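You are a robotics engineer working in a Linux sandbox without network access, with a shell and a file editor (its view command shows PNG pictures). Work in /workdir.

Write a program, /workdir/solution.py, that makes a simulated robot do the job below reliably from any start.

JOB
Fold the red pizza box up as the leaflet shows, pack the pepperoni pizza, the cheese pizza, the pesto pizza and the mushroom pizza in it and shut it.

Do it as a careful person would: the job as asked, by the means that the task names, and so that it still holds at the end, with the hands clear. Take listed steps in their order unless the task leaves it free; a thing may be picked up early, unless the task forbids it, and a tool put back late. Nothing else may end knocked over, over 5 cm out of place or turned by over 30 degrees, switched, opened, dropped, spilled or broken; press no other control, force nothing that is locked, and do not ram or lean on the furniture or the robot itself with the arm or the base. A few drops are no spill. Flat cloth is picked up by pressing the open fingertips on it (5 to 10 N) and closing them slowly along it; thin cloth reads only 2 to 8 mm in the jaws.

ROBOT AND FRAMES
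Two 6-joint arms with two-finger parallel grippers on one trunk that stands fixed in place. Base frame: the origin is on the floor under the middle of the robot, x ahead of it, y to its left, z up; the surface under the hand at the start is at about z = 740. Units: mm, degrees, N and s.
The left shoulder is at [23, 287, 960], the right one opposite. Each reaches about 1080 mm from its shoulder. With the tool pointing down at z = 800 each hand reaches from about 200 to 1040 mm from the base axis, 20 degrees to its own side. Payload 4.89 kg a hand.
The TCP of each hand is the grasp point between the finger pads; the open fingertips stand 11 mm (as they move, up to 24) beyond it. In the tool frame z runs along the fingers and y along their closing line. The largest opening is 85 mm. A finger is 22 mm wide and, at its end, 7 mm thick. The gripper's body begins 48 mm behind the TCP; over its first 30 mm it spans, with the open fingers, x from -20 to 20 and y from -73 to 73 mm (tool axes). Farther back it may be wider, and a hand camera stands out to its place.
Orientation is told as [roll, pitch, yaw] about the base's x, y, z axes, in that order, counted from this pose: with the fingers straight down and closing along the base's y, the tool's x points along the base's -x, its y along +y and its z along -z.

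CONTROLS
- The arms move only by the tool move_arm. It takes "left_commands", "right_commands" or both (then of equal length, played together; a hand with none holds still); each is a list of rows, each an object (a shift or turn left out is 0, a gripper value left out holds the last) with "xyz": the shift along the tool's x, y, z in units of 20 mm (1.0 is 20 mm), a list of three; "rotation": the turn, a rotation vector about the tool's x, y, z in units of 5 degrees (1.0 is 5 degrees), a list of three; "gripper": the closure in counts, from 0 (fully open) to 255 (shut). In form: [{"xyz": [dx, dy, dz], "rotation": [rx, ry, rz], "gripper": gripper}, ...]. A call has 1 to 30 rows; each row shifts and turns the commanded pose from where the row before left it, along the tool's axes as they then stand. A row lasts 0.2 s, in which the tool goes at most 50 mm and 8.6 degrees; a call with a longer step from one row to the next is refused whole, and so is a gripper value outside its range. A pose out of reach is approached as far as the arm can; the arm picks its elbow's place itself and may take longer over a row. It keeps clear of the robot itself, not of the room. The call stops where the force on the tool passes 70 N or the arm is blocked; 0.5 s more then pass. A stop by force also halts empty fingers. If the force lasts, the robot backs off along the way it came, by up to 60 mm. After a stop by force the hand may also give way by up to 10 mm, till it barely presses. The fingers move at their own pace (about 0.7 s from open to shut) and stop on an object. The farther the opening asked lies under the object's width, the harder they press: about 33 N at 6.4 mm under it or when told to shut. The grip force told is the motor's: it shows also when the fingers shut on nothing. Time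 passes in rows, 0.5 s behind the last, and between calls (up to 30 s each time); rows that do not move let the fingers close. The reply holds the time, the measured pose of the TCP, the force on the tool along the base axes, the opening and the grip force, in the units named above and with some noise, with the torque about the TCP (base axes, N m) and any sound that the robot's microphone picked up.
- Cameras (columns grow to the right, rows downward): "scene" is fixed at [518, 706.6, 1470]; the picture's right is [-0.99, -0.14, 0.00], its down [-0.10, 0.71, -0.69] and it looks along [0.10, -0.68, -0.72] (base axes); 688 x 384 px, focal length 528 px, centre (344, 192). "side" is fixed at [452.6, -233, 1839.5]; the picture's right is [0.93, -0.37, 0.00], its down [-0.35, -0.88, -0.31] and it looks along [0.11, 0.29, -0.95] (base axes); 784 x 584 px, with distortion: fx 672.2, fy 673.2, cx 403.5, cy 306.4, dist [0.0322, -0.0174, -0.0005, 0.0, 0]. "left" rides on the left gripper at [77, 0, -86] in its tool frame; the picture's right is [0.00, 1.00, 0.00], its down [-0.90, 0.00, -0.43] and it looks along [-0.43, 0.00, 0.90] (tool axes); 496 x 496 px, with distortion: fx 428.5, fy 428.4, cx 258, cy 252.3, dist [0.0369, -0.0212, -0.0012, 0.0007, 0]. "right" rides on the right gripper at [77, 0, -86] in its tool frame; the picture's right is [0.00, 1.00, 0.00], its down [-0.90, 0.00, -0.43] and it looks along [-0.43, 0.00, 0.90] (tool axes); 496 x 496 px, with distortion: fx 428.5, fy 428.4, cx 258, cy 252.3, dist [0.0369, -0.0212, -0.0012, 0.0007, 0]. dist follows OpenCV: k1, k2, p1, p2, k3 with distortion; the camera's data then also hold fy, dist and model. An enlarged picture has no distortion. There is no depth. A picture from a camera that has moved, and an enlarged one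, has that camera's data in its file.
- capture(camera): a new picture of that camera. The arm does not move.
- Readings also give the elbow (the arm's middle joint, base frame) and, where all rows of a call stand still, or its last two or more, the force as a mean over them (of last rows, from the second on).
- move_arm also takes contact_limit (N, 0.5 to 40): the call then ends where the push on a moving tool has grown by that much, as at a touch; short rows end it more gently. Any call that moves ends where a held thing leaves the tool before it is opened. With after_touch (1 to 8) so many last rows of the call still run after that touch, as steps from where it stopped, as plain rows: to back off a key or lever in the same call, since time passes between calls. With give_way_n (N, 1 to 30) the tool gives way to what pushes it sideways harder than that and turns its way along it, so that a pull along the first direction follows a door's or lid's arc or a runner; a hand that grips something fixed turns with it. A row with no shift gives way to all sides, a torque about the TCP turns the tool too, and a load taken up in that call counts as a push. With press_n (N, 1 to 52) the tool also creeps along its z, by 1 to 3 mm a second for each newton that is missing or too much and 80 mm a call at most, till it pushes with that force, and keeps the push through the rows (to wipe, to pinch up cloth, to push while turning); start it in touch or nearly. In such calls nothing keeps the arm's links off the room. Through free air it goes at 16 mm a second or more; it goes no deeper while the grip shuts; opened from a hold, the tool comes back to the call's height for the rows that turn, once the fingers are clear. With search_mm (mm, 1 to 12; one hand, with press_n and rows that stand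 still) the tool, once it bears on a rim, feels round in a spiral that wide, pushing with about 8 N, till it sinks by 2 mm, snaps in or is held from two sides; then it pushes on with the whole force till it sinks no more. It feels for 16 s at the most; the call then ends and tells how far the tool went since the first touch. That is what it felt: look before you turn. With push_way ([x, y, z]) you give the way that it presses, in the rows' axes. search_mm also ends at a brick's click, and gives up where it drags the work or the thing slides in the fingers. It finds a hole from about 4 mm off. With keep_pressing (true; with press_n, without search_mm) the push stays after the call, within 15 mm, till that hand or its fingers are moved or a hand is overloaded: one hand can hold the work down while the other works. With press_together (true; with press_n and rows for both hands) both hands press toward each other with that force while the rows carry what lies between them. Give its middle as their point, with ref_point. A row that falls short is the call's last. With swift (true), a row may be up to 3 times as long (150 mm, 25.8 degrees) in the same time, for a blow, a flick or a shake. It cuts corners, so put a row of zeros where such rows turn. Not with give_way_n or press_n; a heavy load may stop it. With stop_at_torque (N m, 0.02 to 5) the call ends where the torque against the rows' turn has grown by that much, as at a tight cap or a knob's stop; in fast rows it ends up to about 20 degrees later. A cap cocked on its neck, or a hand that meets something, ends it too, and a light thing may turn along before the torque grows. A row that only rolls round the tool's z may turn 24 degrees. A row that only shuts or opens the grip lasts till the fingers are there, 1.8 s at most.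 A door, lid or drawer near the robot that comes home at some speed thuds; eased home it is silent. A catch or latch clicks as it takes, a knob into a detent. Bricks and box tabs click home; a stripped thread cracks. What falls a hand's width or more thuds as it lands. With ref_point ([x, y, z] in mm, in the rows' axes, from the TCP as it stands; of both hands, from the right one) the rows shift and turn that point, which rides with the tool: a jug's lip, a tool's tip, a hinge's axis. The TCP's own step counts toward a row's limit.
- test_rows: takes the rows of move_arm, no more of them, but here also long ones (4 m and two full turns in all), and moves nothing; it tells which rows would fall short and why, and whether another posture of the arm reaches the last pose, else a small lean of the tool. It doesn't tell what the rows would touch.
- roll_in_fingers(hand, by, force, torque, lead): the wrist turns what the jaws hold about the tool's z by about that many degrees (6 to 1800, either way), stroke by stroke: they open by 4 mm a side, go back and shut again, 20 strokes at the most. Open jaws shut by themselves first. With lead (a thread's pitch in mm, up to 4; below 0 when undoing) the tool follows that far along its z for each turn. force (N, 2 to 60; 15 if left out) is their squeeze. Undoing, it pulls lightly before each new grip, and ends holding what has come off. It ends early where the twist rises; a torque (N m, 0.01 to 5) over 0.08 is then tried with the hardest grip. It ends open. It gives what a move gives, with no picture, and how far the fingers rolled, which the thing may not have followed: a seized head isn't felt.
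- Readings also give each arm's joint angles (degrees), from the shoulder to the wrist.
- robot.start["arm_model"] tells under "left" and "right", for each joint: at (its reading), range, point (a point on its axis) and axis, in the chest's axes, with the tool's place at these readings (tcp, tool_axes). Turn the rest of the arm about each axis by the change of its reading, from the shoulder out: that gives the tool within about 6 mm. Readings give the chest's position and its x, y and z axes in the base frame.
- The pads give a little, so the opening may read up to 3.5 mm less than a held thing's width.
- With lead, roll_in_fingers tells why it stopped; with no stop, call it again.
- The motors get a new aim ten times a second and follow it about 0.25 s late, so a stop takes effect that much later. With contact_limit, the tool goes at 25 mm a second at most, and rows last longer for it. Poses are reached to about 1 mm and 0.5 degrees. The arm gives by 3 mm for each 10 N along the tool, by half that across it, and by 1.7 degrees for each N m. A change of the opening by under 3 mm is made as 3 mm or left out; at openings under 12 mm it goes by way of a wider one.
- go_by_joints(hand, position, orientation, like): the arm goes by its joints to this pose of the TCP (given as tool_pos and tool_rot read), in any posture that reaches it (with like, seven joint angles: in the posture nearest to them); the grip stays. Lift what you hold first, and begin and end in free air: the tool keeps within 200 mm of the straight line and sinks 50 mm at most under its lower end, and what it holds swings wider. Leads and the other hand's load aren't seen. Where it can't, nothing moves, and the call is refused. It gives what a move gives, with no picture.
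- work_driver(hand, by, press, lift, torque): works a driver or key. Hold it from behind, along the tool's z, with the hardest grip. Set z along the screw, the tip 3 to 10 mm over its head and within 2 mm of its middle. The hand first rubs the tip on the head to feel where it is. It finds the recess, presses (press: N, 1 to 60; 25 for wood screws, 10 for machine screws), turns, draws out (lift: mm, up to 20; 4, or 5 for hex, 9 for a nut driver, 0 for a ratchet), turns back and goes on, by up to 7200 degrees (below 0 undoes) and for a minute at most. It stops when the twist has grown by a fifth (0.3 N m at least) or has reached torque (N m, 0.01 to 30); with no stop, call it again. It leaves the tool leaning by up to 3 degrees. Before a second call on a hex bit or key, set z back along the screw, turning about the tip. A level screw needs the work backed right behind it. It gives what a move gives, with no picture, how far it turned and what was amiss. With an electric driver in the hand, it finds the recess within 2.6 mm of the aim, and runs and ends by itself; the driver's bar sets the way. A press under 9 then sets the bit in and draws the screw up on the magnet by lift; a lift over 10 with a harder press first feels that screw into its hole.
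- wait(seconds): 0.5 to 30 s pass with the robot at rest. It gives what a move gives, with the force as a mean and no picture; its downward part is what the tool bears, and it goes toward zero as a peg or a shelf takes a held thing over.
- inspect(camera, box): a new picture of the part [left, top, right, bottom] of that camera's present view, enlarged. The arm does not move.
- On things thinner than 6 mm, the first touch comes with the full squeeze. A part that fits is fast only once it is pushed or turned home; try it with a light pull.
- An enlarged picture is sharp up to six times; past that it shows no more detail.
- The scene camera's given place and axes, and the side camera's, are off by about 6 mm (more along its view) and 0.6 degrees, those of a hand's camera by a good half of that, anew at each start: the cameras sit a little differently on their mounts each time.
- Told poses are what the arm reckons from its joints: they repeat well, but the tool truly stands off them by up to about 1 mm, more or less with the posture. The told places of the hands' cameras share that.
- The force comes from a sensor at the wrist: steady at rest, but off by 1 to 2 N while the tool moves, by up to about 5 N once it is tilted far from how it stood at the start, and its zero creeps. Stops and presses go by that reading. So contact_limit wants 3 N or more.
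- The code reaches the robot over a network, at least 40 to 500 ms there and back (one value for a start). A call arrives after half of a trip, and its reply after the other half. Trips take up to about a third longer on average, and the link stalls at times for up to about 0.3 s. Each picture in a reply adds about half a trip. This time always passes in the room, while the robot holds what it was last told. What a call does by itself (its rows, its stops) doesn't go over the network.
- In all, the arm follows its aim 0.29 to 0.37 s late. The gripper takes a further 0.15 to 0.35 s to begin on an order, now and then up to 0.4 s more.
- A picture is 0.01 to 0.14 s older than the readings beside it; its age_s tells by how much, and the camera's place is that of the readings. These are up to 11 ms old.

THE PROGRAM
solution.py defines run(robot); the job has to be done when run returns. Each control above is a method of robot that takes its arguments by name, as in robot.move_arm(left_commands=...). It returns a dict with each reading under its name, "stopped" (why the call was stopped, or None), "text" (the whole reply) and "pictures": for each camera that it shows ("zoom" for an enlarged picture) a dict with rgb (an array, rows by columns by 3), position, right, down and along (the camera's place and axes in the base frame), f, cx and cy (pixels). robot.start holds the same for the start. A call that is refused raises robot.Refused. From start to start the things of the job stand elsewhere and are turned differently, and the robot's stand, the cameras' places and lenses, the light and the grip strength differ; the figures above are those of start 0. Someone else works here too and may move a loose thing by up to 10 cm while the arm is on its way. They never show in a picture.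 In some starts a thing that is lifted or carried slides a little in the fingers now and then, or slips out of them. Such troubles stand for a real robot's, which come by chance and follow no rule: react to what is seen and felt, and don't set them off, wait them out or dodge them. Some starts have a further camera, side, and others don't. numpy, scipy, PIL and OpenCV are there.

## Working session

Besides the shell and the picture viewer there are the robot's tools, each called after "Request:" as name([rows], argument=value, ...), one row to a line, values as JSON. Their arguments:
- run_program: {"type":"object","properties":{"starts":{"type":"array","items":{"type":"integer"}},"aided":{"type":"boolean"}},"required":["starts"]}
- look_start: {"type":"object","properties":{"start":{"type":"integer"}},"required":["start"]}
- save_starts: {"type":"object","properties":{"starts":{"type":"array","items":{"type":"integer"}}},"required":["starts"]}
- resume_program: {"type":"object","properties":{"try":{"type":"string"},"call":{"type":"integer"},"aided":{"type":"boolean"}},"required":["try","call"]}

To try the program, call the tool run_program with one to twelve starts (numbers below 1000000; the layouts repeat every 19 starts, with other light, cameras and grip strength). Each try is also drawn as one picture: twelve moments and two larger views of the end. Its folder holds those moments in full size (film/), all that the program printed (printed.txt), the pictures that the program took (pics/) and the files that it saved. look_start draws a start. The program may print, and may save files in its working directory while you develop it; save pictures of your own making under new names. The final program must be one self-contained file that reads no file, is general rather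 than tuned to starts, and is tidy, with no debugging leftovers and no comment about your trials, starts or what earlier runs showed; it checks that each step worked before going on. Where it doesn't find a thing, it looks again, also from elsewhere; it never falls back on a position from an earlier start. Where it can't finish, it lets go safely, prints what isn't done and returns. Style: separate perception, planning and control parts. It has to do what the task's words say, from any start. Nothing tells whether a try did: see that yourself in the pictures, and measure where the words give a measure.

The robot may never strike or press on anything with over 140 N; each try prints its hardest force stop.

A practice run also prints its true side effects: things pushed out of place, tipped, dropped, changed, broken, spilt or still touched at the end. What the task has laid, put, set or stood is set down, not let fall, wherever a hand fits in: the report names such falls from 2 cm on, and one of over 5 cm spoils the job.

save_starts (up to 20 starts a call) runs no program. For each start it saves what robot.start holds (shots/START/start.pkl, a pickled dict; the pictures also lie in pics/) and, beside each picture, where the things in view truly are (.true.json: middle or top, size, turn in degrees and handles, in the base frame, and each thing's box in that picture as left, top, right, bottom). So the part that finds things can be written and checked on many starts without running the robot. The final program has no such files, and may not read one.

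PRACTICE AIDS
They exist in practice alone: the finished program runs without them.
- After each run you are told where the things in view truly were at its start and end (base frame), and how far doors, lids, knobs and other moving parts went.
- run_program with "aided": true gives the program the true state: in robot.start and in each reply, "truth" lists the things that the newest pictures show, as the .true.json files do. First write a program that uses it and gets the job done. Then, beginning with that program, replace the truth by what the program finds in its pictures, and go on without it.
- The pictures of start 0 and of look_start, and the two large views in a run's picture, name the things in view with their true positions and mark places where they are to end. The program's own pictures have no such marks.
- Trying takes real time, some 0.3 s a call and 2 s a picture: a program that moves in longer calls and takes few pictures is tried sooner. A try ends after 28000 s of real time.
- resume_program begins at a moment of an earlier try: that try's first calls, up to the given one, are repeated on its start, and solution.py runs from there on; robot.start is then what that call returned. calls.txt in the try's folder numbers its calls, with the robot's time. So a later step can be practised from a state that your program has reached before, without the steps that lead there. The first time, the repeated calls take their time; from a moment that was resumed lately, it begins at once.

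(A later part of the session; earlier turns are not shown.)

Request:
run_program(starts=[209,210,211,213,214,216,217,218,220,221,224,226])

```text
start 209: the program ran to its end; ended at 1085 s after 417 calls; force stops 0; side effects: none; picture: runs/068_start209/film.png
truly, at the start (base frame, mm): red pizza box middle [496.0, 100.0, 741.0], turned -105.0 degrees; pepperoni pizza middle [626.0, -300.0, 753.0], turned 74.0 degrees; red pizza box inside top [498.0, 99.0, 743.0], turned -105.0 degrees; cheese pizza middle [650.0, -216.0, 753.0], turned 114.0 degrees; pesto pizza middle [541.0, -276.0, 753.0], turned 154.0 degrees; mushroom pizza middle [566.0, -191.0, 753.0], turned -166.0 degrees; red pizza box left back ear middle [626.0, 170.0, 741.0], turned to 0.0 degrees (shut 90.0, open 0.0); red pizza box left side middle [523.0, 198.0, 741.0], turned to 0.0 degrees (shut 90.0, open 0.0); red pizza box back wall middle [600.0, 72.0, 741.0], turned to -0.0 degrees (shut 90.0, open 0.0); red pizza box left lid wing middle [725.0, 133.0, 741.0], turned to 0.0 degrees (shut 90.0, open 0.0); red pizza box lid middle [698.0, 45.0, 741.0], turned to 0.0 degrees (shut 90.0, open 0.0); red pizza box left front ear middle [418.0, 227.0, 741.0], turned to -0.0 degrees (shut 90.0, open 0.0); red pizza box right back ear middle [572.0, -27.0, 741.0], turned to 0.0 degrees (shut 90.0, open 0.0); red pizza box front wall middle [393.0, 128.0, 741.0], turned to -0.0 degrees (shut 90.0, open 0.0); red pizza box right side middle [469.0, 1.0, 741.0], turned to 0.0 degrees (shut 90.0, open 0.0); pizza project tray middle [596.0, -246.0, 748.0], turned 74.0 degrees
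truly, at the end (base frame, mm): red pizza box middle [590.0, 98.0, 741.0], turned -1.0 degrees; pepperoni pizza middle [622.0, 130.0, 751.0], turned 84.0 degrees; red pizza box inside top [590.0, 100.0, 743.0], turned -1.0 degrees; cheese pizza middle [560.0, 131.0, 751.0], turned 133.0 degrees; pesto pizza middle [621.0, 65.0, 751.0], turned -166.0 degrees; mushroom pizza middle [558.0, 67.0, 751.0], turned -145.0 degrees; red pizza box left lid wing middle [513.0, 105.0, 766.0], turned to 87.2 degrees (shut 90.0, open 0.0); red pizza box left side middle [509.0, 100.0, 762.0], turned to 89.2 degrees (shut 90.0, open 0.0); red pizza box lid middle [591.0, 105.0, 781.0], turned to 93.9 degrees (shut 90.0, open 0.0); red pizza box left back ear middle [534.0, 183.0, 762.0], turned to 89.3 degrees (shut 90.0, open 0.0); red pizza box wall top middle [588.0, 15.0, 783.0], turned to 90.5 degrees (shut 90.0, open 0.0); red pizza box left front ear middle [532.0, 16.0, 762.0], turned to 89.5 degrees (shut 90.0, open 0.0); red pizza box lid flap middle [588.0, 23.0, 764.0], turned to 85.5 degrees (shut 90.0, open 0.0); red pizza box inner wall middle [588.0, 19.0, 762.0], turned to 88.6 degrees (shut 90.0, open 0.0); red pizza box back wall middle [593.0, 186.0, 762.0], turned to 87.0 degrees (shut 90.0, open 0.0); red pizza box front wall middle [588.0, 12.0, 762.0], turned to 89.3 degrees (shut 90.0, open 0.0)
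truly, parts that move: red pizza box left back ear turns from 90 (shut) to 0 (open) degrees: 0 at the start, -27.9 to 153.1 on the way, 89.3 at the end; red pizza box left side turns from 90 (shut) to 0 (open) degrees: 0 at the start, 0 to 146.4 on the way, 89.2 at the end; red pizza box back wall turns from 90 (shut) to 0 (open) degrees: -0 at the start, -0 to 90.6 on the way, 87 at the end; red pizza box left lid wing turns from 90 (shut) to 0 (open) degrees: 0 at the start, -0.1 to 152.6 on the way, 87.2 at the end; red pizza box lid turns from 90 (shut) to 0 (open) degrees: 0 at the start, -2.9 to 93.9 on the way, 93.9 at the end; red pizza box left front ear turns from 90 (shut) to 0 (open) degrees: -0 at the start, -27.9 to 149.7 on the way, 89.5 at the end; red pizza box right back ear turns from 90 (shut) to 0 (open) degrees: 0 at the start, -24.4 to 147.8 on the way, 89.3 at the end; red pizza box front wall turns from 90 (shut) to 0 (open) degrees: -0 at the start, -0 to 90.6 on the way, 89.3 at the end
The box is folded, packed and shut.

start 210: the program ran to its end; ended at 1137 s after 395 calls; force stops 0; side effects: none; picture: runs/068_start210/film.png
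truly, at the start (base frame, mm): red pizza box middle [525.0, 74.0, 741.0], turned -31.0 degrees; pepperoni pizza middle [573.0, -289.0, 753.0], turned 37.0 degrees; red pizza box inside top [526.0, 75.0, 743.0], turned -31.0 degrees; cheese pizza middle [643.0, -236.0, 753.0], turned 77.0 degrees; pesto pizza middle [520.0, -219.0, 753.0], turned 117.0 degrees; mushroom pizza middle [590.0, -166.0, 753.0], turned 157.0 degrees; pizza project tray middle [581.0, -227.0, 748.0], turned 37.0 degrees; red pizza box right side middle [613.0, 22.0, 741.0], turned to 0.0 degrees (shut 90.0, open 0.0); red pizza box back wall middle [580.0, 166.0, 741.0], turned to -0.0 degrees (shut 90.0, open 0.0); red pizza box right back ear middle [667.0, 114.0, 741.0], turned to 0.0 degrees (shut 90.0, open 0.0); red pizza box front wall middle [471.0, -18.0, 741.0], turned to -0.0 degrees (shut 90.0, open 0.0); red pizza box left side middle [437.0, 126.0, 741.0], turned to 0.0 degrees (shut 90.0, open 0.0); red pizza box right front ear middle [558.0, -72.0, 741.0], turned to -0.0 degrees (shut 90.0, open 0.0); red pizza box wall top middle [458.0, -39.0, 741.0], turned to -0.0 degrees (shut 90.0, open 0.0); red pizza box left back ear middle [492.0, 218.0, 741.0], turned to 0.0 degrees (shut 90.0, open 0.0); red pizza box inner wall middle [447.0, -59.0, 741.0], turned to 0.0 degrees (shut 90.0, open 0.0)
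truly, at the end (base frame, mm): red pizza box middle [587.0, 129.0, 741.0], turned 0.0 degrees; pepperoni pizza middle [618.0, 163.0, 751.0], turned 69.0 degrees; red pizza box inside top [587.0, 131.0, 743.0], turned 0.0 degrees; cheese pizza middle [556.0, 162.0, 751.0], turned 98.0 degrees; pesto pizza middle [616.0, 97.0, 751.0], turned 118.0 degrees; mushroom pizza middle [556.0, 99.0, 751.0], turned 158.0 degrees; red pizza box left lid wing middle [510.0, 134.0, 765.0], turned to 90.0 degrees (shut 90.0, open 0.0); red pizza box left side middle [506.0, 129.0, 762.0], turned to 89.3 degrees (shut 90.0, open 0.0); red pizza box lid middle [587.0, 136.0, 780.0], turned to 94.4 degrees (shut 90.0, open 0.0); red pizza box left back ear middle [529.0, 213.0, 762.0], turned to 89.3 degrees (shut 90.0, open 0.0); red pizza box wall top middle [587.0, 46.0, 782.0], turned to 90.7 degrees (shut 90.0, open 0.0); red pizza box left front ear middle [531.0, 46.0, 762.0], turned to 89.5 degrees (shut 90.0, open 0.0); red pizza box lid flap middle [587.0, 54.0, 762.0], turned to 85.0 degrees (shut 90.0, open 0.0); red pizza box back wall middle [587.0, 217.0, 762.0], turned to 87.0 degrees (shut 90.0, open 0.0); red pizza box inner wall middle [587.0, 50.0, 762.0], turned to 88.3 degrees (shut 90.0, open 0.0); red pizza box front wall middle [587.0, 42.0, 762.0], turned to 89.3 degrees (shut 90.0, open 0.0)
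truly, parts that move: red pizza box right side turns from 90 (shut) to 0 (open) degrees: 0 at the start, 0 to 146.2 on the way, 89.3 at the end; red pizza box back wall turns from 90 (shut) to 0 (open) degrees: -0 at the start, -0 to 90.6 on the way, 87 at the end; red pizza box right back ear turns from 90 (shut) to 0 (open) degrees: 0 at the start, -27.9 to 148.9 on the way, 89.3 at the end; red pizza box front wall turns from 90 (shut) to 0 (open) degrees: -0 at the start, -0 to 90.7 on the way, 89.3 at the end; red pizza box left side turns from 90 (shut) to 0 (open) degrees: 0 at the start, 0 to 146.4 on the way, 89.3 at the end; red pizza box right front ear turns from 90 (shut) to 0 (open) degrees: -0 at the start, -27.9 to 153.7 on the way, 89.5 at the end; red pizza box wall top turns from 90 (shut) to 0 (open) degrees: -0 at the start, -0 to 97.9 on the way, 90.7 at the end; red pizza box left back ear turns from 90 (shut) to 0 (open) degrees: 0 at the start, -27.9 to 151.4 on the way, 89.3 at the end
The box is folded, packed and shut.

start 211: the program ran to its end; ended at 803 s after 316 calls; force stops 0; side effects: none; picture: runs/068_start211/film.png
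truly, at the start (base frame, mm): red pizza box middle [475.0, -31.0, 741.0], turned -51.0 degrees; pepperoni pizza middle [450.0, -464.0, 753.0], turned 18.0 degrees; red pizza box inside top [476.0, -30.0, 743.0], turned -51.0 degrees; cheese pizza middle [534.0, -438.0, 753.0], turned 58.0 degrees; pesto pizza middle [423.0, -381.0, 753.0], turned 98.0 degrees; mushroom pizza middle [507.0, -354.0, 753.0], turned 138.0 degrees; pizza project tray middle [479.0, -409.0, 748.0], turned 18.0 degrees; red pizza box right side middle [539.0, -110.0, 741.0], turned to 0.0 degrees (shut 90.0, open 0.0); red pizza box front wall middle [391.0, -98.0, 741.0], turned to -0.0 degrees (shut 90.0, open 0.0); red pizza box left side middle [410.0, 49.0, 741.0], turned to 0.0 degrees (shut 90.0, open 0.0); red pizza box wall top middle [373.0, -113.0, 741.0], turned to -0.0 degrees (shut 90.0, open 0.0); red pizza box back wall middle [558.0, 37.0, 741.0], turned to -0.0 degrees (shut 90.0, open 0.0); red pizza box right front ear middle [455.0, -178.0, 741.0], turned to -0.0 degrees (shut 90.0, open 0.0); red pizza box inner wall middle [355.0, -128.0, 741.0], turned to 0.0 degrees (shut 90.0, open 0.0); red pizza box left front ear middle [326.0, -20.0, 741.0], turned to -0.0 degrees (shut 90.0, open 0.0); red pizza box right back ear middle [622.0, -43.0, 741.0], turned to 0.0 degrees (shut 90.0, open 0.0)
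truly, at the end (base frame, mm): red pizza box middle [593.0, 40.0, 741.0], turned -3.0 degrees; pepperoni pizza middle [622.0, -18.0, 768.0], turned 10.0 degrees; red pizza box inside top [593.0, 41.0, 743.0], turned -3.0 degrees; cheese pizza middle [534.0, -438.0, 753.0], turned 58.0 degrees; pesto pizza middle [423.0, -381.0, 753.0], turned 98.0 degrees; mushroom pizza middle [507.0, -354.0, 753.0], turned 138.0 degrees; red pizza box lid flap middle [607.0, 282.0, 887.0], turned to 55.7 degrees (shut 90.0, open 0.0); red pizza box left lid wing middle [529.0, 217.0, 833.0], turned to 99.3 degrees (shut 90.0, open 0.0); red pizza box lid middle [604.0, 221.0, 820.0], turned to -0.4 degrees (shut 90.0, open 0.0); red pizza box right lid wing middle [678.0, 209.0, 833.0], turned to 99.0 degrees (shut 90.0, open 0.0); red pizza box left back ear middle [539.0, 125.0, 762.0], turned to 93.1 degrees (shut 90.0, open 0.0); red pizza box left side middle [511.0, 45.0, 762.0], turned to 89.0 degrees (shut 90.0, open 0.0); red pizza box back wall middle [599.0, 142.0, 755.0], turned to 39.8 degrees (shut 90.0, open 0.0); red pizza box wall top middle [588.0, -44.0, 783.0], turned to 90.5 degrees (shut 90.0, open 0.0); red pizza box left front ear middle [532.0, -40.0, 762.0], turned to 89.5 degrees (shut 90.0, open 0.0); red pizza box right back ear middle [656.0, 119.0, 762.0], turned to 90.0 degrees (shut 90.0, open 0.0)
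truly, parts that move: red pizza box right side turns from 90 (shut) to 0 (open) degrees: 0 at the start, 0 to 144.7 on the way, 89 at the end; red pizza box front wall turns from 90 (shut) to 0 (open) degrees: -0 at the start, -0 to 90.7 on the way, 89.3 at the end; red pizza box left side turns from 90 (shut) to 0 (open) degrees: 0 at the start, 0 to 146.7 on the way, 89 at the end; red pizza box wall top turns from 90 (shut) to 0 (open) degrees: -0 at the start, -0 to 98.2 on the way, 90.5 at the end; red pizza box back wall turns from 90 (shut) to 0 (open) degrees: -0 at the start, -0 to 90.6 on the way, 39.8 at the end; red pizza box right front ear turns from 90 (shut) to 0 (open) degrees: -0 at the start, -24.4 to 149 on the way, 89.5 at the end; red pizza box inner wall turns from 90 (shut) to 0 (open) degrees: 0 at the start, 0 to 108.4 on the way, 88.5 at the end; red pizza box left front ear turns from 90 (shut) to 0 (open) degrees: -0 at the start, -28.7 to 148.7 on the way, 89.5 at the end
Not done: packing the pizzas, shutting the lid; the pepperoni pizza is not to be seen.

start 213: the program ran to its end; ended at 1030 s after 400 calls; force stops 0; side effects: none; picture: runs/068_start213/film.png
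truly, at the start (base frame, mm): red pizza box middle [659.0, 80.0, 741.0], turned -84.0 degrees; pepperoni pizza middle [768.0, -308.0, 753.0], turned 42.0 degrees; red pizza box inside top [661.0, 80.0, 743.0], turned -84.0 degrees; cheese pizza middle [833.0, -249.0, 753.0], turned 82.0 degrees; pesto pizza middle [709.0, -243.0, 753.0], turned 122.0 degrees; mushroom pizza middle [774.0, -184.0, 753.0], turned 162.0 degrees; red pizza box left front ear middle [541.0, 170.0, 741.0], turned to -0.0 degrees (shut 90.0, open 0.0); pizza project tray middle [771.0, -246.0, 748.0], turned 42.0 degrees; red pizza box front wall middle [552.0, 69.0, 741.0], turned to -0.0 degrees (shut 90.0, open 0.0); red pizza box wall top middle [529.0, 67.0, 741.0], turned to 0.0 degrees (shut 90.0, open 0.0); red pizza box inner wall middle [505.0, 64.0, 741.0], turned to 0.0 degrees (shut 90.0, open 0.0); red pizza box left side middle [649.0, 181.0, 741.0], turned to 0.0 degrees (shut 90.0, open 0.0); red pizza box right front ear middle [561.0, -32.0, 741.0], turned to -0.0 degrees (shut 90.0, open 0.0); red pizza box left back ear middle [755.0, 192.0, 741.0], turned to 0.0 degrees (shut 90.0, open 0.0); red pizza box right side middle [669.0, -22.0, 741.0], turned to 0.0 degrees (shut 90.0, open 0.0); red pizza box back wall middle [766.0, 90.0, 741.0], turned to -0.0 degrees (shut 90.0, open 0.0)
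truly, at the end (base frame, mm): red pizza box middle [591.0, 39.0, 741.0], turned -1.0 degrees; pepperoni pizza middle [622.0, 72.0, 751.0], turned 70.0 degrees; red pizza box inside top [591.0, 41.0, 743.0], turned -1.0 degrees; cheese pizza middle [562.0, 75.0, 751.0], turned 112.0 degrees; pesto pizza middle [621.0, 8.0, 751.0], turned 88.0 degrees; mushroom pizza middle [560.0, 11.0, 751.0], turned 172.0 degrees; red pizza box left lid wing middle [514.0, 46.0, 765.0], turned to 90.1 degrees (shut 90.0, open 0.0); red pizza box left side middle [509.0, 42.0, 762.0], turned to 89.2 degrees (shut 90.0, open 0.0); red pizza box lid middle [591.0, 47.0, 781.0], turned to 93.9 degrees (shut 90.0, open 0.0); red pizza box left back ear middle [535.0, 124.0, 762.0], turned to 89.3 degrees (shut 90.0, open 0.0); red pizza box wall top middle [589.0, -44.0, 782.0], turned to 91.2 degrees (shut 90.0, open 0.0); red pizza box left front ear middle [533.0, -42.0, 762.0], turned to 89.5 degrees (shut 90.0, open 0.0); red pizza box lid flap middle [589.0, -36.0, 764.0], turned to 85.5 degrees (shut 90.0, open 0.0); red pizza box inner wall middle [589.0, -40.0, 762.0], turned to 87.8 degrees (shut 90.0, open 0.0); red pizza box back wall middle [593.0, 127.0, 762.0], turned to 87.0 degrees (shut 90.0, open 0.0); red pizza box front wall middle [589.0, -47.0, 762.0], turned to 89.3 degrees (shut 90.0, open 0.0)
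truly, parts that move: red pizza box left front ear turns from 90 (shut) to 0 (open) degrees: -0 at the start, -26 to 149.1 on the way, 89.5 at the end; red pizza box front wall turns from 90 (shut) to 0 (open) degrees: -0 at the start, -0 to 90.8 on the way, 89.3 at the end; red pizza box wall top turns from 90 (shut) to 0 (open) degrees: 0 at the start, 0 to 98 on the way, 91.2 at the end; red pizza box inner wall turns from 90 (shut) to 0 (open) degrees: 0 at the start, 0 to 109 on the way, 87.8 at the end; red pizza box left side turns from 90 (shut) to 0 (open) degrees: 0 at the start, 0 to 145.2 on the way, 89.2 at the end; red pizza box right front ear turns from 90 (shut) to 0 (open) degrees: -0 at the start, -25.6 to 153.1 on the way, 89.5 at the end; red pizza box left back ear turns from 90 (shut) to 0 (open) degrees: 0 at the start, -25.9 to 153.1 on the way, 89.3 at the end; red pizza box right side turns from 90 (shut) to 0 (open) degrees: 0 at the start, 0 to 145.1 on the way, 89.2 at the end
The box is folded, packed and shut.

start 214: the program ran to its end; ended at 1044 s after 386 calls; force stops 0; side effects: none; picture: runs/068_start214/film.png
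truly, at the start (base frame, mm): red pizza box middle [417.0, 113.0, 741.0], turned -33.0 degrees; pepperoni pizza middle [382.0, -188.0, 753.0], turned -86.0 degrees; red pizza box inside top [418.0, 114.0, 743.0], turned -33.0 degrees; cheese pizza middle [388.0, -276.0, 753.0], turned -46.0 degrees; pesto pizza middle [470.0, -183.0, 753.0], turned -6.0 degrees; mushroom pizza middle [476.0, -271.0, 753.0], turned 34.0 degrees; red pizza box right back ear middle [560.0, 146.0, 741.0], turned to 0.0 degrees (shut 90.0, open 0.0); red pizza box right lid wing middle [610.0, 239.0, 741.0], turned to 0.0 degrees (shut 90.0, open 0.0); red pizza box back wall middle [476.0, 202.0, 741.0], turned to -0.0 degrees (shut 90.0, open 0.0); red pizza box lid middle [531.0, 288.0, 741.0], turned to 0.0 degrees (shut 90.0, open 0.0); red pizza box right side middle [502.0, 57.0, 741.0], turned to 0.0 degrees (shut 90.0, open 0.0); red pizza box lid flap middle [585.0, 369.0, 741.0], turned to 0.0 degrees (shut 90.0, open 0.0); pizza box leaflet middle [858.0, 82.0, 873.0], turned -94.0 degrees; pizza project tray middle [429.0, -229.0, 748.0], turned -86.0 degrees; red pizza box left lid wing middle [455.0, 341.0, 741.0], turned to 0.0 degrees (shut 90.0, open 0.0); red pizza box left back ear middle [390.0, 258.0, 741.0], turned to 0.0 degrees (shut 90.0, open 0.0)
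truly, at the end (base frame, mm): red pizza box middle [581.0, 88.0, 741.0], turned -2.0 degrees; pepperoni pizza middle [612.0, 122.0, 751.0], turned -87.0 degrees; red pizza box inside top [581.0, 90.0, 743.0], turned -2.0 degrees; cheese pizza middle [550.0, 123.0, 751.0], turned -46.0 degrees; pesto pizza middle [610.0, 58.0, 751.0], turned -6.0 degrees; mushroom pizza middle [548.0, 59.0, 751.0], turned 34.0 degrees; red pizza box left lid wing middle [504.0, 96.0, 764.0], turned to 87.7 degrees (shut 90.0, open 0.0); red pizza box left side middle [500.0, 91.0, 762.0], turned to 89.4 degrees (shut 90.0, open 0.0); red pizza box lid middle [581.0, 96.0, 780.0], turned to 94.7 degrees (shut 90.0, open 0.0); red pizza box left back ear middle [525.0, 174.0, 762.0], turned to 89.4 degrees (shut 90.0, open 0.0); red pizza box left front ear middle [523.0, 7.0, 762.0], turned to 89.5 degrees (shut 90.0, open 0.0); red pizza box wall top middle [579.0, 5.0, 782.0], turned to 91.0 degrees (shut 90.0, open 0.0); red pizza box lid flap middle [579.0, 13.0, 761.0], turned to 84.8 degrees (shut 90.0, open 0.0); red pizza box inner wall middle [579.0, 9.0, 762.0], turned to 88.0 degrees (shut 90.0, open 0.0); red pizza box back wall middle [584.0, 176.0, 762.0], turned to 87.1 degrees (shut 90.0, open 0.0); red pizza box front wall middle [579.0, 2.0, 762.0], turned to 89.3 degrees (shut 90.0, open 0.0)
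truly, parts that move: red pizza box right back ear turns from 90 (shut) to 0 (open) degrees: 0 at the start, -25.5 to 149.2 on the way, 89.3 at the end; red pizza box right lid wing turns from 90 (shut) to 0 (open) degrees: 0 at the start, 0 to 168.3 on the way, 99.7 at the end; red pizza box back wall turns from 90 (shut) to 0 (open) degrees: -0 at the start, -0 to 90.6 on the way, 87.1 at the end; red pizza box lid turns from 90 (shut) to 0 (open) degrees: 0 at the start, -7.6 to 94.7 on the way, 94.7 at the end; red pizza box right side turns from 90 (shut) to 0 (open) degrees: 0 at the start, 0 to 145.1 on the way, 89.4 at the end; red pizza box lid flap turns from 90 (shut) to 0 (open) degrees: 0 at the start, -3 to 104.8 on the way, 84.8 at the end; red pizza box left lid wing turns from 90 (shut) to 0 (open) degrees: 0 at the start, -0.1 to 172 on the way, 87.7 at the end; red pizza box left back ear turns from 90 (shut) to 0 (open) degrees: 0 at the start, -27.9 to 154.7 on the way, 89.4 at the end
The box is folded, packed and shut.

start 216: the program ran to its end; ended at 1145 s after 411 calls; force stops 0; side effects: none; picture: runs/068_start216/film.png
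truly, at the start (base frame, mm): red pizza box middle [419.0, 130.0, 741.0], turned -28.0 degrees; pepperoni pizza middle [498.0, -228.0, 753.0], turned -2.0 degrees; red pizza box inside top [420.0, 131.0, 743.0], turned -28.0 degrees; cheese pizza middle [585.0, -231.0, 753.0], turned 38.0 degrees; pesto pizza middle [501.0, -140.0, 753.0], turned 78.0 degrees; mushroom pizza middle [588.0, -143.0, 753.0], turned 118.0 degrees; pizza project tray middle [543.0, -185.0, 748.0], turned -2.0 degrees; red pizza box right back ear middle [559.0, 175.0, 741.0], turned to 0.0 degrees (shut 90.0, open 0.0); red pizza box right side middle [509.0, 81.0, 741.0], turned to 0.0 degrees (shut 90.0, open 0.0); red pizza box back wall middle [470.0, 224.0, 741.0], turned to -0.0 degrees (shut 90.0, open 0.0); red pizza box right lid wing middle [601.0, 273.0, 741.0], turned to 0.0 degrees (shut 90.0, open 0.0); red pizza box right front ear middle [458.0, -15.0, 741.0], turned to -0.0 degrees (shut 90.0, open 0.0); red pizza box lid middle [518.0, 314.0, 741.0], turned to 0.0 degrees (shut 90.0, open 0.0); red pizza box front wall middle [369.0, 35.0, 741.0], turned to -0.0 degrees (shut 90.0, open 0.0); red pizza box left back ear middle [380.0, 272.0, 741.0], turned to 0.0 degrees (shut 90.0, open 0.0); red pizza box wall top middle [357.0, 14.0, 741.0], turned to -0.0 degrees (shut 90.0, open 0.0)
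truly, at the end (base frame, mm): red pizza box middle [592.0, 135.0, 741.0], turned -1.0 degrees; pepperoni pizza middle [622.0, 169.0, 751.0], turned 8.0 degrees; red pizza box inside top [592.0, 137.0, 743.0], turned -1.0 degrees; cheese pizza middle [560.0, 169.0, 751.0], turned 68.0 degrees; pesto pizza middle [619.0, 105.0, 751.0], turned 78.0 degrees; mushroom pizza middle [559.0, 106.0, 751.0], turned 138.0 degrees; red pizza box left lid wing middle [514.0, 142.0, 764.0], turned to 87.3 degrees (shut 90.0, open 0.0); red pizza box left side middle [510.0, 137.0, 762.0], turned to 89.4 degrees (shut 90.0, open 0.0); red pizza box lid middle [592.0, 143.0, 780.0], turned to 94.6 degrees (shut 90.0, open 0.0); red pizza box left back ear middle [534.0, 220.0, 762.0], turned to 89.4 degrees (shut 90.0, open 0.0); red pizza box left front ear middle [534.0, 53.0, 762.0], turned to 89.5 degrees (shut 90.0, open 0.0); red pizza box wall top middle [590.0, 52.0, 783.0], turned to 90.6 degrees (shut 90.0, open 0.0); red pizza box lid flap middle [590.0, 60.0, 762.0], turned to 84.9 degrees (shut 90.0, open 0.0); red pizza box back wall middle [593.0, 223.0, 762.0], turned to 87.1 degrees (shut 90.0, open 0.0); red pizza box inner wall middle [590.0, 56.0, 762.0], turned to 88.4 degrees (shut 90.0, open 0.0); red pizza box front wall middle [590.0, 49.0, 762.0], turned to 89.3 degrees (shut 90.0, open 0.0)
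truly, parts that move: red pizza box right back ear turns from 90 (shut) to 0 (open) degrees: 0 at the start, -27.9 to 146.8 on the way, 89.3 at the end; red pizza box right side turns from 90 (shut) to 0 (open) degrees: 0 at the start, 0 to 146.2 on the way, 89.4 at the end; red pizza box back wall turns from 90 (shut) to 0 (open) degrees: -0 at the start, -0 to 90.6 on the way, 87.1 at the end; red pizza box right lid wing turns from 90 (shut) to 0 (open) degrees: 0 at the start, 0 to 165.5 on the way, 98 at the end; red pizza box right front ear turns from 90 (shut) to 0 (open) degrees: -0 at the start, -27.9 to 149.9 on the way, 89.5 at the end; red pizza box lid turns from 90 (shut) to 0 (open) degrees: 0 at the start, -3.8 to 94.6 on the way, 94.6 at the end; red pizza box front wall turns from 90 (shut) to 0 (open) degrees: -0 at the start, -0 to 90.7 on the way, 89.3 at the end; red pizza box left back ear turns from 90 (shut) to 0 (open) degrees: 0 at the start, -27.9 to 153.5 on the way, 89.4 at the end
The box is folded, packed and shut.

start 217: the program ran to its end; ended at 1134 s after 447 calls; force stops 0; side effects: none; picture: runs/068_start217/film.png
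truly, at the start (base frame, mm): red pizza box middle [462.0, -62.0, 741.0], turned -90.0 degrees; pepperoni pizza middle [421.0, -425.0, 753.0], turned -59.0 degrees; red pizza box inside top [464.0, -62.0, 743.0], turned -90.0 degrees; cheese pizza middle [466.0, -500.0, 753.0], turned -19.0 degrees; pesto pizza middle [496.0, -379.0, 753.0], turned 21.0 degrees; mushroom pizza middle [542.0, -454.0, 753.0], turned 61.0 degrees; red pizza box left side middle [463.0, 40.0, 741.0], turned to 0.0 degrees (shut 90.0, open 0.0); red pizza box back wall middle [569.0, -63.0, 741.0], turned to -0.0 degrees (shut 90.0, open 0.0); red pizza box right side middle [462.0, -165.0, 741.0], turned to 0.0 degrees (shut 90.0, open 0.0); red pizza box front wall middle [355.0, -62.0, 741.0], turned to -0.0 degrees (shut 90.0, open 0.0); red pizza box left back ear middle [569.0, 39.0, 741.0], turned to 0.0 degrees (shut 90.0, open 0.0); red pizza box wall top middle [331.0, -62.0, 741.0], turned to -0.0 degrees (shut 90.0, open 0.0); red pizza box right back ear middle [568.0, -165.0, 741.0], turned to 0.0 degrees (shut 90.0, open 0.0); red pizza box left front ear middle [354.0, 40.0, 741.0], turned to -0.0 degrees (shut 90.0, open 0.0); red pizza box right front ear middle [353.0, -164.0, 741.0], turned to -0.0 degrees (shut 90.0, open 0.0); red pizza box inner wall middle [308.0, -62.0, 741.0], turned to -0.0 degrees (shut 90.0, open 0.0)
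truly, at the end (base frame, mm): red pizza box middle [586.0, 34.0, 741.0], turned -1.0 degrees; pepperoni pizza middle [618.0, 66.0, 751.0], turned -58.0 degrees; red pizza box inside top [586.0, 35.0, 743.0], turned -1.0 degrees; cheese pizza middle [555.0, 66.0, 751.0], turned -18.0 degrees; pesto pizza middle [616.0, 1.0, 751.0], turned 8.0 degrees; mushroom pizza middle [555.0, 2.0, 751.0], turned 82.0 degrees; red pizza box left lid wing middle [509.0, 39.0, 765.0], turned to 91.4 degrees (shut 90.0, open 0.0); red pizza box left side middle [504.0, 35.0, 762.0], turned to 89.3 degrees (shut 90.0, open 0.0); red pizza box lid middle [586.0, 41.0, 781.0], turned to 94.2 degrees (shut 90.0, open 0.0); red pizza box left back ear middle [528.0, 118.0, 762.0], turned to 89.3 degrees (shut 90.0, open 0.0); red pizza box wall top middle [585.0, -50.0, 783.0], turned to 90.7 degrees (shut 90.0, open 0.0); red pizza box left front ear middle [529.0, -49.0, 762.0], turned to 89.5 degrees (shut 90.0, open 0.0); red pizza box lid flap middle [585.0, -41.0, 763.0], turned to 85.2 degrees (shut 90.0, open 0.0); red pizza box back wall middle [587.0, 121.0, 762.0], turned to 87.0 degrees (shut 90.0, open 0.0); red pizza box inner wall middle [585.0, -46.0, 762.0], turned to 88.3 degrees (shut 90.0, open 0.0); red pizza box front wall middle [585.0, -53.0, 762.0], turned to 89.3 degrees (shut 90.0, open 0.0)
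truly, parts that move: red pizza box left side turns from 90 (shut) to 0 (open) degrees: 0 at the start, 0 to 146.6 on the way, 89.3 at the end; red pizza box back wall turns from 90 (shut) to 0 (open) degrees: -0 at the start, -0 to 90.6 on the way, 87 at the end; red pizza box right side turns from 90 (shut) to 0 (open) degrees: 0 at the start, 0 to 145.1 on the way, 89.3 at the end; red pizza box front wall turns from 90 (shut) to 0 (open) degrees: -0 at the start, -0 to 90.7 on the way, 89.3 at the end; red pizza box left back ear turns from 90 (shut) to 0 (open) degrees: 0 at the start, -28.3 to 150 on the way, 89.3 at the end; red pizza box wall top turns from 90 (shut) to 0 (open) degrees: -0 at the start, -0 to 97.8 on the way, 90.7 at the end; red pizza box right back ear turns from 90 (shut) to 0 (open) degrees: 0 at the start, -25.5 to 149.6 on the way, 89.3 at the end; red pizza box left front ear turns from 90 (shut) to 0 (open) degrees: -0 at the start, -28.3 to 148.2 on the way, 89.5 at the end
The box is folded, packed and shut.

start 218: the program ran to its end; ended at 1111 s after 426 calls; force stops 0; side effects: none; picture: runs/068_start218/film.png
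truly, at the start (base frame, mm): red pizza box middle [433.0, 140.0, 741.0], turned -92.0 degrees; pepperoni pizza middle [539.0, -317.0, 753.0], turned 83.0 degrees; red pizza box inside top [435.0, 140.0, 743.0], turned -92.0 degrees; cheese pizza middle [550.0, -230.0, 753.0], turned 123.0 degrees; pesto pizza middle [452.0, -306.0, 753.0], turned 163.0 degrees; mushroom pizza middle [463.0, -219.0, 753.0], turned -157.0 degrees; pizza project tray middle [501.0, -268.0, 748.0], turned 83.0 degrees; red pizza box back wall middle [540.0, 136.0, 741.0], turned to -0.0 degrees (shut 90.0, open 0.0); red pizza box left back ear middle [543.0, 238.0, 741.0], turned to 0.0 degrees (shut 90.0, open 0.0); red pizza box lid middle [642.0, 132.0, 741.0], turned to 0.0 degrees (shut 90.0, open 0.0); red pizza box right back ear middle [536.0, 34.0, 741.0], turned to 0.0 degrees (shut 90.0, open 0.0); red pizza box left lid wing middle [648.0, 225.0, 741.0], turned to 0.0 degrees (shut 90.0, open 0.0); red pizza box left side middle [436.0, 242.0, 741.0], turned to 0.0 degrees (shut 90.0, open 0.0); red pizza box right lid wing middle [641.0, 40.0, 741.0], turned to 0.0 degrees (shut 90.0, open 0.0); red pizza box right side middle [429.0, 38.0, 741.0], turned to 0.0 degrees (shut 90.0, open 0.0); red pizza box lid flap middle [739.0, 129.0, 741.0], turned to 0.0 degrees (shut 90.0, open 0.0)
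truly, at the end (base frame, mm): red pizza box middle [586.0, 59.0, 741.0], turned -1.0 degrees; pepperoni pizza middle [618.0, 91.0, 751.0], turned 92.0 degrees; red pizza box inside top [586.0, 61.0, 743.0], turned -1.0 degrees; cheese pizza middle [556.0, 93.0, 751.0], turned 123.0 degrees; pesto pizza middle [617.0, 28.0, 751.0], turned 162.0 degrees; mushroom pizza middle [556.0, 29.0, 751.0], turned -158.0 degrees; red pizza box left lid wing middle [510.0, 65.0, 764.0], turned to 92.5 degrees (shut 90.0, open 0.0); red pizza box left side middle [504.0, 60.0, 762.0], turned to 89.5 degrees (shut 90.0, open 0.0); red pizza box lid middle [586.0, 67.0, 779.0], turned to 95.1 degrees (shut 90.0, open 0.0); red pizza box left back ear middle [529.0, 144.0, 762.0], turned to 89.3 degrees (shut 90.0, open 0.0); red pizza box left front ear middle [529.0, -23.0, 762.0], turned to 89.5 degrees (shut 90.0, open 0.0); red pizza box wall top middle [585.0, -24.0, 782.0], turned to 91.3 degrees (shut 90.0, open 0.0); red pizza box inner wall middle [585.0, -20.0, 762.0], turned to 87.7 degrees (shut 90.0, open 0.0); red pizza box back wall middle [587.0, 147.0, 762.0], turned to 87.1 degrees (shut 90.0, open 0.0); red pizza box lid flap middle [585.0, -16.0, 760.0], turned to 84.4 degrees (shut 90.0, open 0.0); red pizza box front wall middle [585.0, -27.0, 762.0], turned to 89.3 degrees (shut 90.0, open 0.0)
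truly, parts that move: red pizza box back wall turns from 90 (shut) to 0 (open) degrees: -0 at the start, -0 to 90.6 on the way, 87.1 at the end; red pizza box left back ear turns from 90 (shut) to 0 (open) degrees: 0 at the start, -39 to 150.3 on the way, 89.3 at the end; red pizza box lid turns from 90 (shut) to 0 (open) degrees: 0 at the start, -4.5 to 95.1 on the way, 95.1 at the end; red pizza box right back ear turns from 90 (shut) to 0 (open) degrees: 0 at the start, -18.1 to 153.3 on the way, 89.3 at the end; red pizza box left lid wing turns from 90 (shut) to 0 (open) degrees: 0 at the start, -0.1 to 155.6 on the way, 92.5 at the end; red pizza box left side turns from 90 (shut) to 0 (open) degrees: 0 at the start, 0 to 149 on the way, 89.5 at the end; red pizza box right lid wing turns from 90 (shut) to 0 (open) degrees: 0 at the start, 0 to 161.6 on the way, 95.7 at the end; red pizza box right side turns from 90 (shut) to 0 (open) degrees: 0 at the start, 0 to 142.4 on the way, 89.5 at the end
The box is folded, packed and shut.

start 220: the program ran to its end; ended at 1076 s after 408 calls; force stops 0; side effects: none; picture: runs/068_start220/film.png
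truly, at the start (base frame, mm): red pizza box middle [436.0, 72.0, 741.0], turned -39.0 degrees; pepperoni pizza middle [543.0, -338.0, 753.0], turned 34.0 degrees; red pizza box inside top [437.0, 74.0, 743.0], turned -39.0 degrees; cheese pizza middle [616.0, -288.0, 753.0], turned 74.0 degrees; pesto pizza middle [494.0, -265.0, 753.0], turned 114.0 degrees; mushroom pizza middle [567.0, -216.0, 753.0], turned 154.0 degrees; red pizza box right back ear middle [582.0, 91.0, 741.0], turned to 0.0 degrees (shut 90.0, open 0.0); red pizza box right lid wing middle [641.0, 179.0, 741.0], turned to 0.0 degrees (shut 90.0, open 0.0); red pizza box back wall middle [503.0, 156.0, 741.0], turned to -0.0 degrees (shut 90.0, open 0.0); red pizza box lid middle [567.0, 235.0, 741.0], turned to 0.0 degrees (shut 90.0, open 0.0); red pizza box right side middle [515.0, 8.0, 741.0], turned to 0.0 degrees (shut 90.0, open 0.0); red pizza box lid flap middle [629.0, 311.0, 741.0], turned to 0.0 degrees (shut 90.0, open 0.0); red pizza box left back ear middle [424.0, 219.0, 741.0], turned to 0.0 degrees (shut 90.0, open 0.0); red pizza box left lid wing middle [497.0, 296.0, 741.0], turned to 0.0 degrees (shut 90.0, open 0.0); pizza box leaflet middle [892.0, -17.0, 873.0], turned -106.0 degrees; pizza project tray middle [555.0, -277.0, 748.0], turned 34.0 degrees
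truly, at the end (base frame, mm): red pizza box middle [590.0, 81.0, 741.0], turned -1.0 degrees; pepperoni pizza middle [622.0, 114.0, 751.0], turned 34.0 degrees; red pizza box inside top [590.0, 82.0, 743.0], turned -1.0 degrees; cheese pizza middle [560.0, 116.0, 751.0], turned 109.0 degrees; pesto pizza middle [619.0, 50.0, 751.0], turned 114.0 degrees; mushroom pizza middle [557.0, 51.0, 751.0], turned 154.0 degrees; red pizza box left lid wing middle [517.0, 87.0, 764.0], turned to 102.3 degrees (shut 90.0, open 0.0); red pizza box left side middle [509.0, 82.0, 762.0], turned to 89.4 degrees (shut 90.0, open 0.0); red pizza box lid middle [590.0, 88.0, 780.0], turned to 94.7 degrees (shut 90.0, open 0.0); red pizza box left back ear middle [533.0, 165.0, 762.0], turned to 89.3 degrees (shut 90.0, open 0.0); red pizza box left front ear middle [533.0, -2.0, 762.0], turned to 89.5 degrees (shut 90.0, open 0.0); red pizza box wall top middle [589.0, -3.0, 782.0], turned to 92.3 degrees (shut 90.0, open 0.0); red pizza box lid flap middle [589.0, 5.0, 761.0], turned to 84.8 degrees (shut 90.0, open 0.0); red pizza box inner wall middle [589.0, 1.0, 762.0], turned to 86.7 degrees (shut 90.0, open 0.0); red pizza box back wall middle [592.0, 168.0, 762.0], turned to 87.1 degrees (shut 90.0, open 0.0); red pizza box front wall middle [589.0, -6.0, 762.0], turned to 89.3 degrees (shut 90.0, open 0.0)
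truly, parts that move: red pizza box right back ear turns from 90 (shut) to 0 (open) degrees: 0 at the start, -25.1 to 150 on the way, 89.3 at the end; red pizza box right lid wing turns from 90 (shut) to 0 (open) degrees: 0 at the start, 0 to 164.5 on the way, 98.1 at the end; red pizza box back wall turns from 90 (shut) to 0 (open) degrees: -0 at the start, -0 to 90.6 on the way, 87.1 at the end; red pizza box lid turns from 90 (shut) to 0 (open) degrees: 0 at the start, -6.2 to 94.7 on the way, 94.7 at the end; red pizza box right side turns from 90 (shut) to 0 (open) degrees: 0 at the start, 0 to 145 on the way, 89.4 at the end; red pizza box lid flap turns from 90 (shut) to 0 (open) degrees: 0 at the start, -2.3 to 111.2 on the way, 84.8 at the end; red pizza box left back ear turns from 90 (shut) to 0 (open) degrees: 0 at the start, -27.9 to 151.8 on the way, 89.3 at the end; red pizza box left lid wing turns from 90 (shut) to 0 (open) degrees: 0 at the start, -0.2 to 172 on the way, 102.3 at the end
The box is folded, packed and shut.

start 221: the program ran to its end; ended at 1318 s after 462 calls; force stops 0; side effects: none; picture: runs/068_start221/film.png
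truly, at the start (base frame, mm): red pizza box middle [542.0, 34.0, 741.0], turned -84.0 degrees; pepperoni pizza middle [675.0, -300.0, 753.0], turned -165.0 degrees; red pizza box inside top [544.0, 34.0, 743.0], turned -84.0 degrees; cheese pizza middle [590.0, -323.0, 753.0], turned -125.0 degrees; pesto pizza middle [697.0, -385.0, 753.0], turned -85.0 degrees; mushroom pizza middle [612.0, -408.0, 753.0], turned -45.0 degrees; red pizza box left side middle [532.0, 135.0, 741.0], turned to 0.0 degrees (shut 90.0, open 0.0); red pizza box back wall middle [649.0, 45.0, 741.0], turned to -0.0 degrees (shut 90.0, open 0.0); red pizza box right side middle [553.0, -68.0, 741.0], turned to 0.0 degrees (shut 90.0, open 0.0); red pizza box left back ear middle [638.0, 146.0, 741.0], turned to 0.0 degrees (shut 90.0, open 0.0); red pizza box front wall middle [436.0, 22.0, 741.0], turned to -0.0 degrees (shut 90.0, open 0.0); pizza project tray middle [643.0, -354.0, 748.0], turned -165.0 degrees; red pizza box right back ear middle [659.0, -57.0, 741.0], turned to 0.0 degrees (shut 90.0, open 0.0); red pizza box wall top middle [412.0, 20.0, 741.0], turned to -0.0 degrees (shut 90.0, open 0.0); red pizza box left front ear middle [424.0, 124.0, 741.0], turned to -0.0 degrees (shut 90.0, open 0.0); red pizza box right front ear middle [445.0, -79.0, 741.0], turned to -0.0 degrees (shut 90.0, open 0.0)
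truly, at the end (base frame, mm): red pizza box middle [592.0, 35.0, 741.0], turned -2.0 degrees; pepperoni pizza middle [626.0, 67.0, 751.0], turned 132.0 degrees; red pizza box inside top [592.0, 37.0, 743.0], turned -2.0 degrees; cheese pizza middle [562.0, 67.0, 751.0], turned -146.0 degrees; pesto pizza middle [623.0, 3.0, 751.0], turned -96.0 degrees; mushroom pizza middle [561.0, 5.0, 751.0], turned -46.0 degrees; red pizza box left lid wing middle [515.0, 43.0, 765.0], turned to 87.3 degrees (shut 90.0, open 0.0); red pizza box left side middle [511.0, 38.0, 762.0], turned to 89.3 degrees (shut 90.0, open 0.0); red pizza box lid middle [593.0, 42.0, 781.0], turned to 94.4 degrees (shut 90.0, open 0.0); red pizza box left back ear middle [537.0, 121.0, 762.0], turned to 89.3 degrees (shut 90.0, open 0.0); red pizza box wall top middle [589.0, -48.0, 783.0], turned to 90.4 degrees (shut 90.0, open 0.0); red pizza box left front ear middle [533.0, -46.0, 762.0], turned to 89.5 degrees (shut 90.0, open 0.0); red pizza box lid flap middle [590.0, -40.0, 762.0], turned to 85.1 degrees (shut 90.0, open 0.0); red pizza box inner wall middle [590.0, -44.0, 762.0], turned to 88.6 degrees (shut 90.0, open 0.0); red pizza box back wall middle [595.0, 123.0, 762.0], turned to 87.0 degrees (shut 90.0, open 0.0); red pizza box front wall middle [589.0, -51.0, 762.0], turned to 89.3 degrees (shut 90.0, open 0.0)
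truly, parts that move: red pizza box left side turns from 90 (shut) to 0 (open) degrees: 0 at the start, 0 to 146.4 on the way, 89.3 at the end; red pizza box back wall turns from 90 (shut) to 0 (open) degrees: -0 at the start, -0 to 90.6 on the way, 87 at the end; red pizza box right side turns from 90 (shut) to 0 (open) degrees: 0 at the start, 0 to 144.7 on the way, 89.3 at the end; red pizza box left back ear turns from 90 (shut) to 0 (open) degrees: 0 at the start, -27.9 to 153.3 on the way, 89.3 at the end; red pizza box front wall turns from 90 (shut) to 0 (open) degrees: -0 at the start, -0 to 90.7 on the way, 89.3 at the end; red pizza box right back ear turns from 90 (shut) to 0 (open) degrees: 0 at the start, -24.5 to 148.5 on the way, 89.3 at the end; red pizza box wall top turns from 90 (shut) to 0 (open) degrees: -0 at the start, -0 to 98.2 on the way, 90.4 at the end; red pizza box left front ear turns from 90 (shut) to 0 (open) degrees: -0 at the start, -27.9 to 149.4 on the way, 89.5 at the end
The box is folded, packed and shut.

start 224: the program ran to its end; ended at 1006 s after 386 calls; force stops 0; side effects: none; picture: runs/068_start224/film.png
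truly, at the start (base frame, mm): red pizza box middle [541.0, -13.0, 741.0], turned 40.0 degrees; pepperoni pizza middle [592.0, -323.0, 753.0], turned 155.0 degrees; red pizza box inside top [540.0, -12.0, 743.0], turned 40.0 degrees; cheese pizza middle [512.0, -285.0, 753.0], turned -165.0 degrees; pesto pizza middle [554.0, -403.0, 753.0], turned -125.0 degrees; mushroom pizza middle [474.0, -365.0, 753.0], turned -85.0 degrees; red pizza box right side middle [619.0, 53.0, 741.0], turned to 0.0 degrees (shut 90.0, open 0.0); red pizza box back wall middle [472.0, 69.0, 741.0], turned to -0.0 degrees (shut 90.0, open 0.0); red pizza box right back ear middle [550.0, 134.0, 741.0], turned to 0.0 degrees (shut 90.0, open 0.0); red pizza box front wall middle [610.0, -95.0, 741.0], turned to -0.0 degrees (shut 90.0, open 0.0); pizza project tray middle [533.0, -344.0, 748.0], turned 155.0 degrees; red pizza box right front ear middle [689.0, -30.0, 741.0], turned to -0.0 degrees (shut 90.0, open 0.0); red pizza box left side middle [463.0, -79.0, 741.0], turned to 0.0 degrees (shut 90.0, open 0.0); red pizza box wall top middle [626.0, -113.0, 741.0], turned to -0.0 degrees (shut 90.0, open 0.0); red pizza box left back ear middle [394.0, 2.0, 741.0], turned to 0.0 degrees (shut 90.0, open 0.0); red pizza box inner wall middle [641.0, -131.0, 741.0], turned to 0.0 degrees (shut 90.0, open 0.0)
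truly, at the end (base frame, mm): red pizza box middle [594.0, 31.0, 741.0], turned -2.0 degrees; pepperoni pizza middle [625.0, 61.0, 751.0], turned -176.0 degrees; red pizza box inside top [594.0, 33.0, 743.0], turned -2.0 degrees; cheese pizza middle [565.0, 64.0, 751.0], turned -156.0 degrees; pesto pizza middle [624.0, -3.0, 751.0], turned -95.0 degrees; mushroom pizza middle [562.0, 0.0, 751.0], turned -66.0 degrees; red pizza box left lid wing middle [518.0, 38.0, 764.0], turned to 92.7 degrees (shut 90.0, open 0.0); red pizza box left side middle [512.0, 33.0, 762.0], turned to 89.4 degrees (shut 90.0, open 0.0); red pizza box lid middle [594.0, 38.0, 780.0], turned to 94.7 degrees (shut 90.0, open 0.0); red pizza box left back ear middle [538.0, 116.0, 762.0], turned to 89.3 degrees (shut 90.0, open 0.0); red pizza box left front ear middle [535.0, -51.0, 762.0], turned to 89.5 degrees (shut 90.0, open 0.0); red pizza box wall top middle [591.0, -52.0, 783.0], turned to 90.2 degrees (shut 90.0, open 0.0); red pizza box back wall middle [596.0, 119.0, 762.0], turned to 87.0 degrees (shut 90.0, open 0.0); red pizza box lid flap middle [592.0, -44.0, 761.0], turned to 84.8 degrees (shut 90.0, open 0.0); red pizza box inner wall middle [591.0, -49.0, 762.0], turned to 88.8 degrees (shut 90.0, open 0.0); red pizza box front wall middle [591.0, -56.0, 762.0], turned to 89.3 degrees (shut 90.0, open 0.0)
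truly, parts that move: red pizza box right side turns from 90 (shut) to 0 (open) degrees: 0 at the start, 0 to 143.8 on the way, 89.4 at the end; red pizza box back wall turns from 90 (shut) to 0 (open) degrees: -0 at the start, -0 to 90.6 on the way, 87 at the end; red pizza box right back ear turns from 90 (shut) to 0 (open) degrees: 0 at the start, -21.9 to 152.3 on the way, 89.4 at the end; red pizza box front wall turns from 90 (shut) to 0 (open) degrees: -0 at the start, -0 to 90.6 on the way, 89.3 at the end; red pizza box right front ear turns from 90 (shut) to 0 (open) degrees: -0 at the start, -21.9 to 151 on the way, 89.5 at the end; red pizza box left side turns from 90 (shut) to 0 (open) degrees: 0 at the start, 0 to 147.3 on the way, 89.4 at the end; red pizza box wall top turns from 90 (shut) to 0 (open) degrees: -0 at the start, -0 to 98.2 on the way, 90.2 at the end; red pizza box left back ear turns from 90 (shut) to 0 (open) degrees: 0 at the start, -31.3 to 156.1 on the way, 89.3 at the end
The box is folded, packed and shut.

start 226: the program ran to its end; ended at 1037 s after 392 calls; force stops 0; side effects: none; picture: runs/068_start226/film.png
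truly, at the start (base frame, mm): red pizza box middle [720.0, -18.0, 741.0], turned 30.0 degrees; pepperoni pizza middle [760.0, -446.0, 753.0], turned 85.0 degrees; red pizza box inside top [719.0, -16.0, 743.0], turned 30.0 degrees; cheese pizza middle [767.0, -358.0, 753.0], turned 125.0 degrees; pesto pizza middle [672.0, -438.0, 753.0], turned 165.0 degrees; mushroom pizza middle [679.0, -351.0, 753.0], turned -155.0 degrees; pizza project tray middle [720.0, -398.0, 748.0], turned 85.0 degrees; red pizza box left back ear middle [578.0, 22.0, 741.0], turned to 0.0 degrees (shut 90.0, open 0.0); red pizza box left lid wing middle [533.0, 118.0, 741.0], turned to 0.0 degrees (shut 90.0, open 0.0); red pizza box back wall middle [666.0, 74.0, 741.0], turned to -0.0 degrees (shut 90.0, open 0.0); red pizza box lid middle [614.0, 162.0, 741.0], turned to 0.0 degrees (shut 90.0, open 0.0); red pizza box left side middle [632.0, -70.0, 741.0], turned to 0.0 degrees (shut 90.0, open 0.0); red pizza box lid flap middle [565.0, 246.0, 741.0], turned to 0.0 degrees (shut 90.0, open 0.0); red pizza box right back ear middle [754.0, 126.0, 741.0], turned to 0.0 degrees (shut 90.0, open 0.0); red pizza box right lid wing middle [693.0, 212.0, 741.0], turned to 0.0 degrees (shut 90.0, open 0.0); red pizza box left front ear middle [688.0, -163.0, 741.0], turned to -0.0 degrees (shut 90.0, open 0.0)
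truly, at the end (base frame, mm): red pizza box middle [590.0, 37.0, 741.0], turned 0.0 degrees; pepperoni pizza middle [620.0, 69.0, 751.0], turned 115.0 degrees; red pizza box inside top [590.0, 38.0, 743.0], turned 0.0 degrees; cheese pizza middle [558.0, 71.0, 751.0], turned 159.0 degrees; pesto pizza middle [619.0, 6.0, 751.0], turned 164.0 degrees; mushroom pizza middle [557.0, 8.0, 751.0], turned -155.0 degrees; red pizza box left lid wing middle [515.0, 42.0, 766.0], turned to 96.9 degrees (shut 90.0, open 0.0); red pizza box left side middle [508.0, 37.0, 762.0], turned to 89.2 degrees (shut 90.0, open 0.0); red pizza box lid middle [590.0, 44.0, 781.0], turned to 93.9 degrees (shut 90.0, open 0.0); red pizza box left back ear middle [532.0, 121.0, 762.0], turned to 89.3 degrees (shut 90.0, open 0.0); red pizza box wall top middle [589.0, -47.0, 783.0], turned to 90.6 degrees (shut 90.0, open 0.0); red pizza box left front ear middle [533.0, -46.0, 762.0], turned to 89.5 degrees (shut 90.0, open 0.0); red pizza box lid flap middle [589.0, -39.0, 764.0], turned to 85.5 degrees (shut 90.0, open 0.0); red pizza box inner wall middle [589.0, -43.0, 762.0], turned to 88.5 degrees (shut 90.0, open 0.0); red pizza box back wall middle [590.0, 124.0, 762.0], turned to 87.0 degrees (shut 90.0, open 0.0); red pizza box front wall middle [589.0, -50.0, 762.0], turned to 89.3 degrees (shut 90.0, open 0.0)
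truly, parts that move: red pizza box left back ear turns from 90 (shut) to 0 (open) degrees: 0 at the start, -28 to 150.1 on the way, 89.3 at the end; red pizza box left lid wing turns from 90 (shut) to 0 (open) degrees: 0 at the start, 0 to 163.7 on the way, 96.9 at the end; red pizza box back wall turns from 90 (shut) to 0 (open) degrees: -0 at the start, -0 to 90.6 on the way, 87 at the end; red pizza box lid turns from 90 (shut) to 0 (open) degrees: 0 at the start, -2.8 to 93.9 on the way, 93.9 at the end; red pizza box left side turns from 90 (shut) to 0 (open) degrees: 0 at the start, 0 to 146.5 on the way, 89.2 at the end; red pizza box lid flap turns from 90 (shut) to 0 (open) degrees: 0 at the start, -1.1 to 106.8 on the way, 85.5 at the end; red pizza box right back ear turns from 90 (shut) to 0 (open) degrees: 0 at the start, -21.5 to 151.4 on the way, 89.3 at the end; red pizza box right lid wing turns from 90 (shut) to 0 (open) degrees: 0 at the start, 0 to 158.4 on the way, 94.2 at the end
The box is folded, packed and shut.
```

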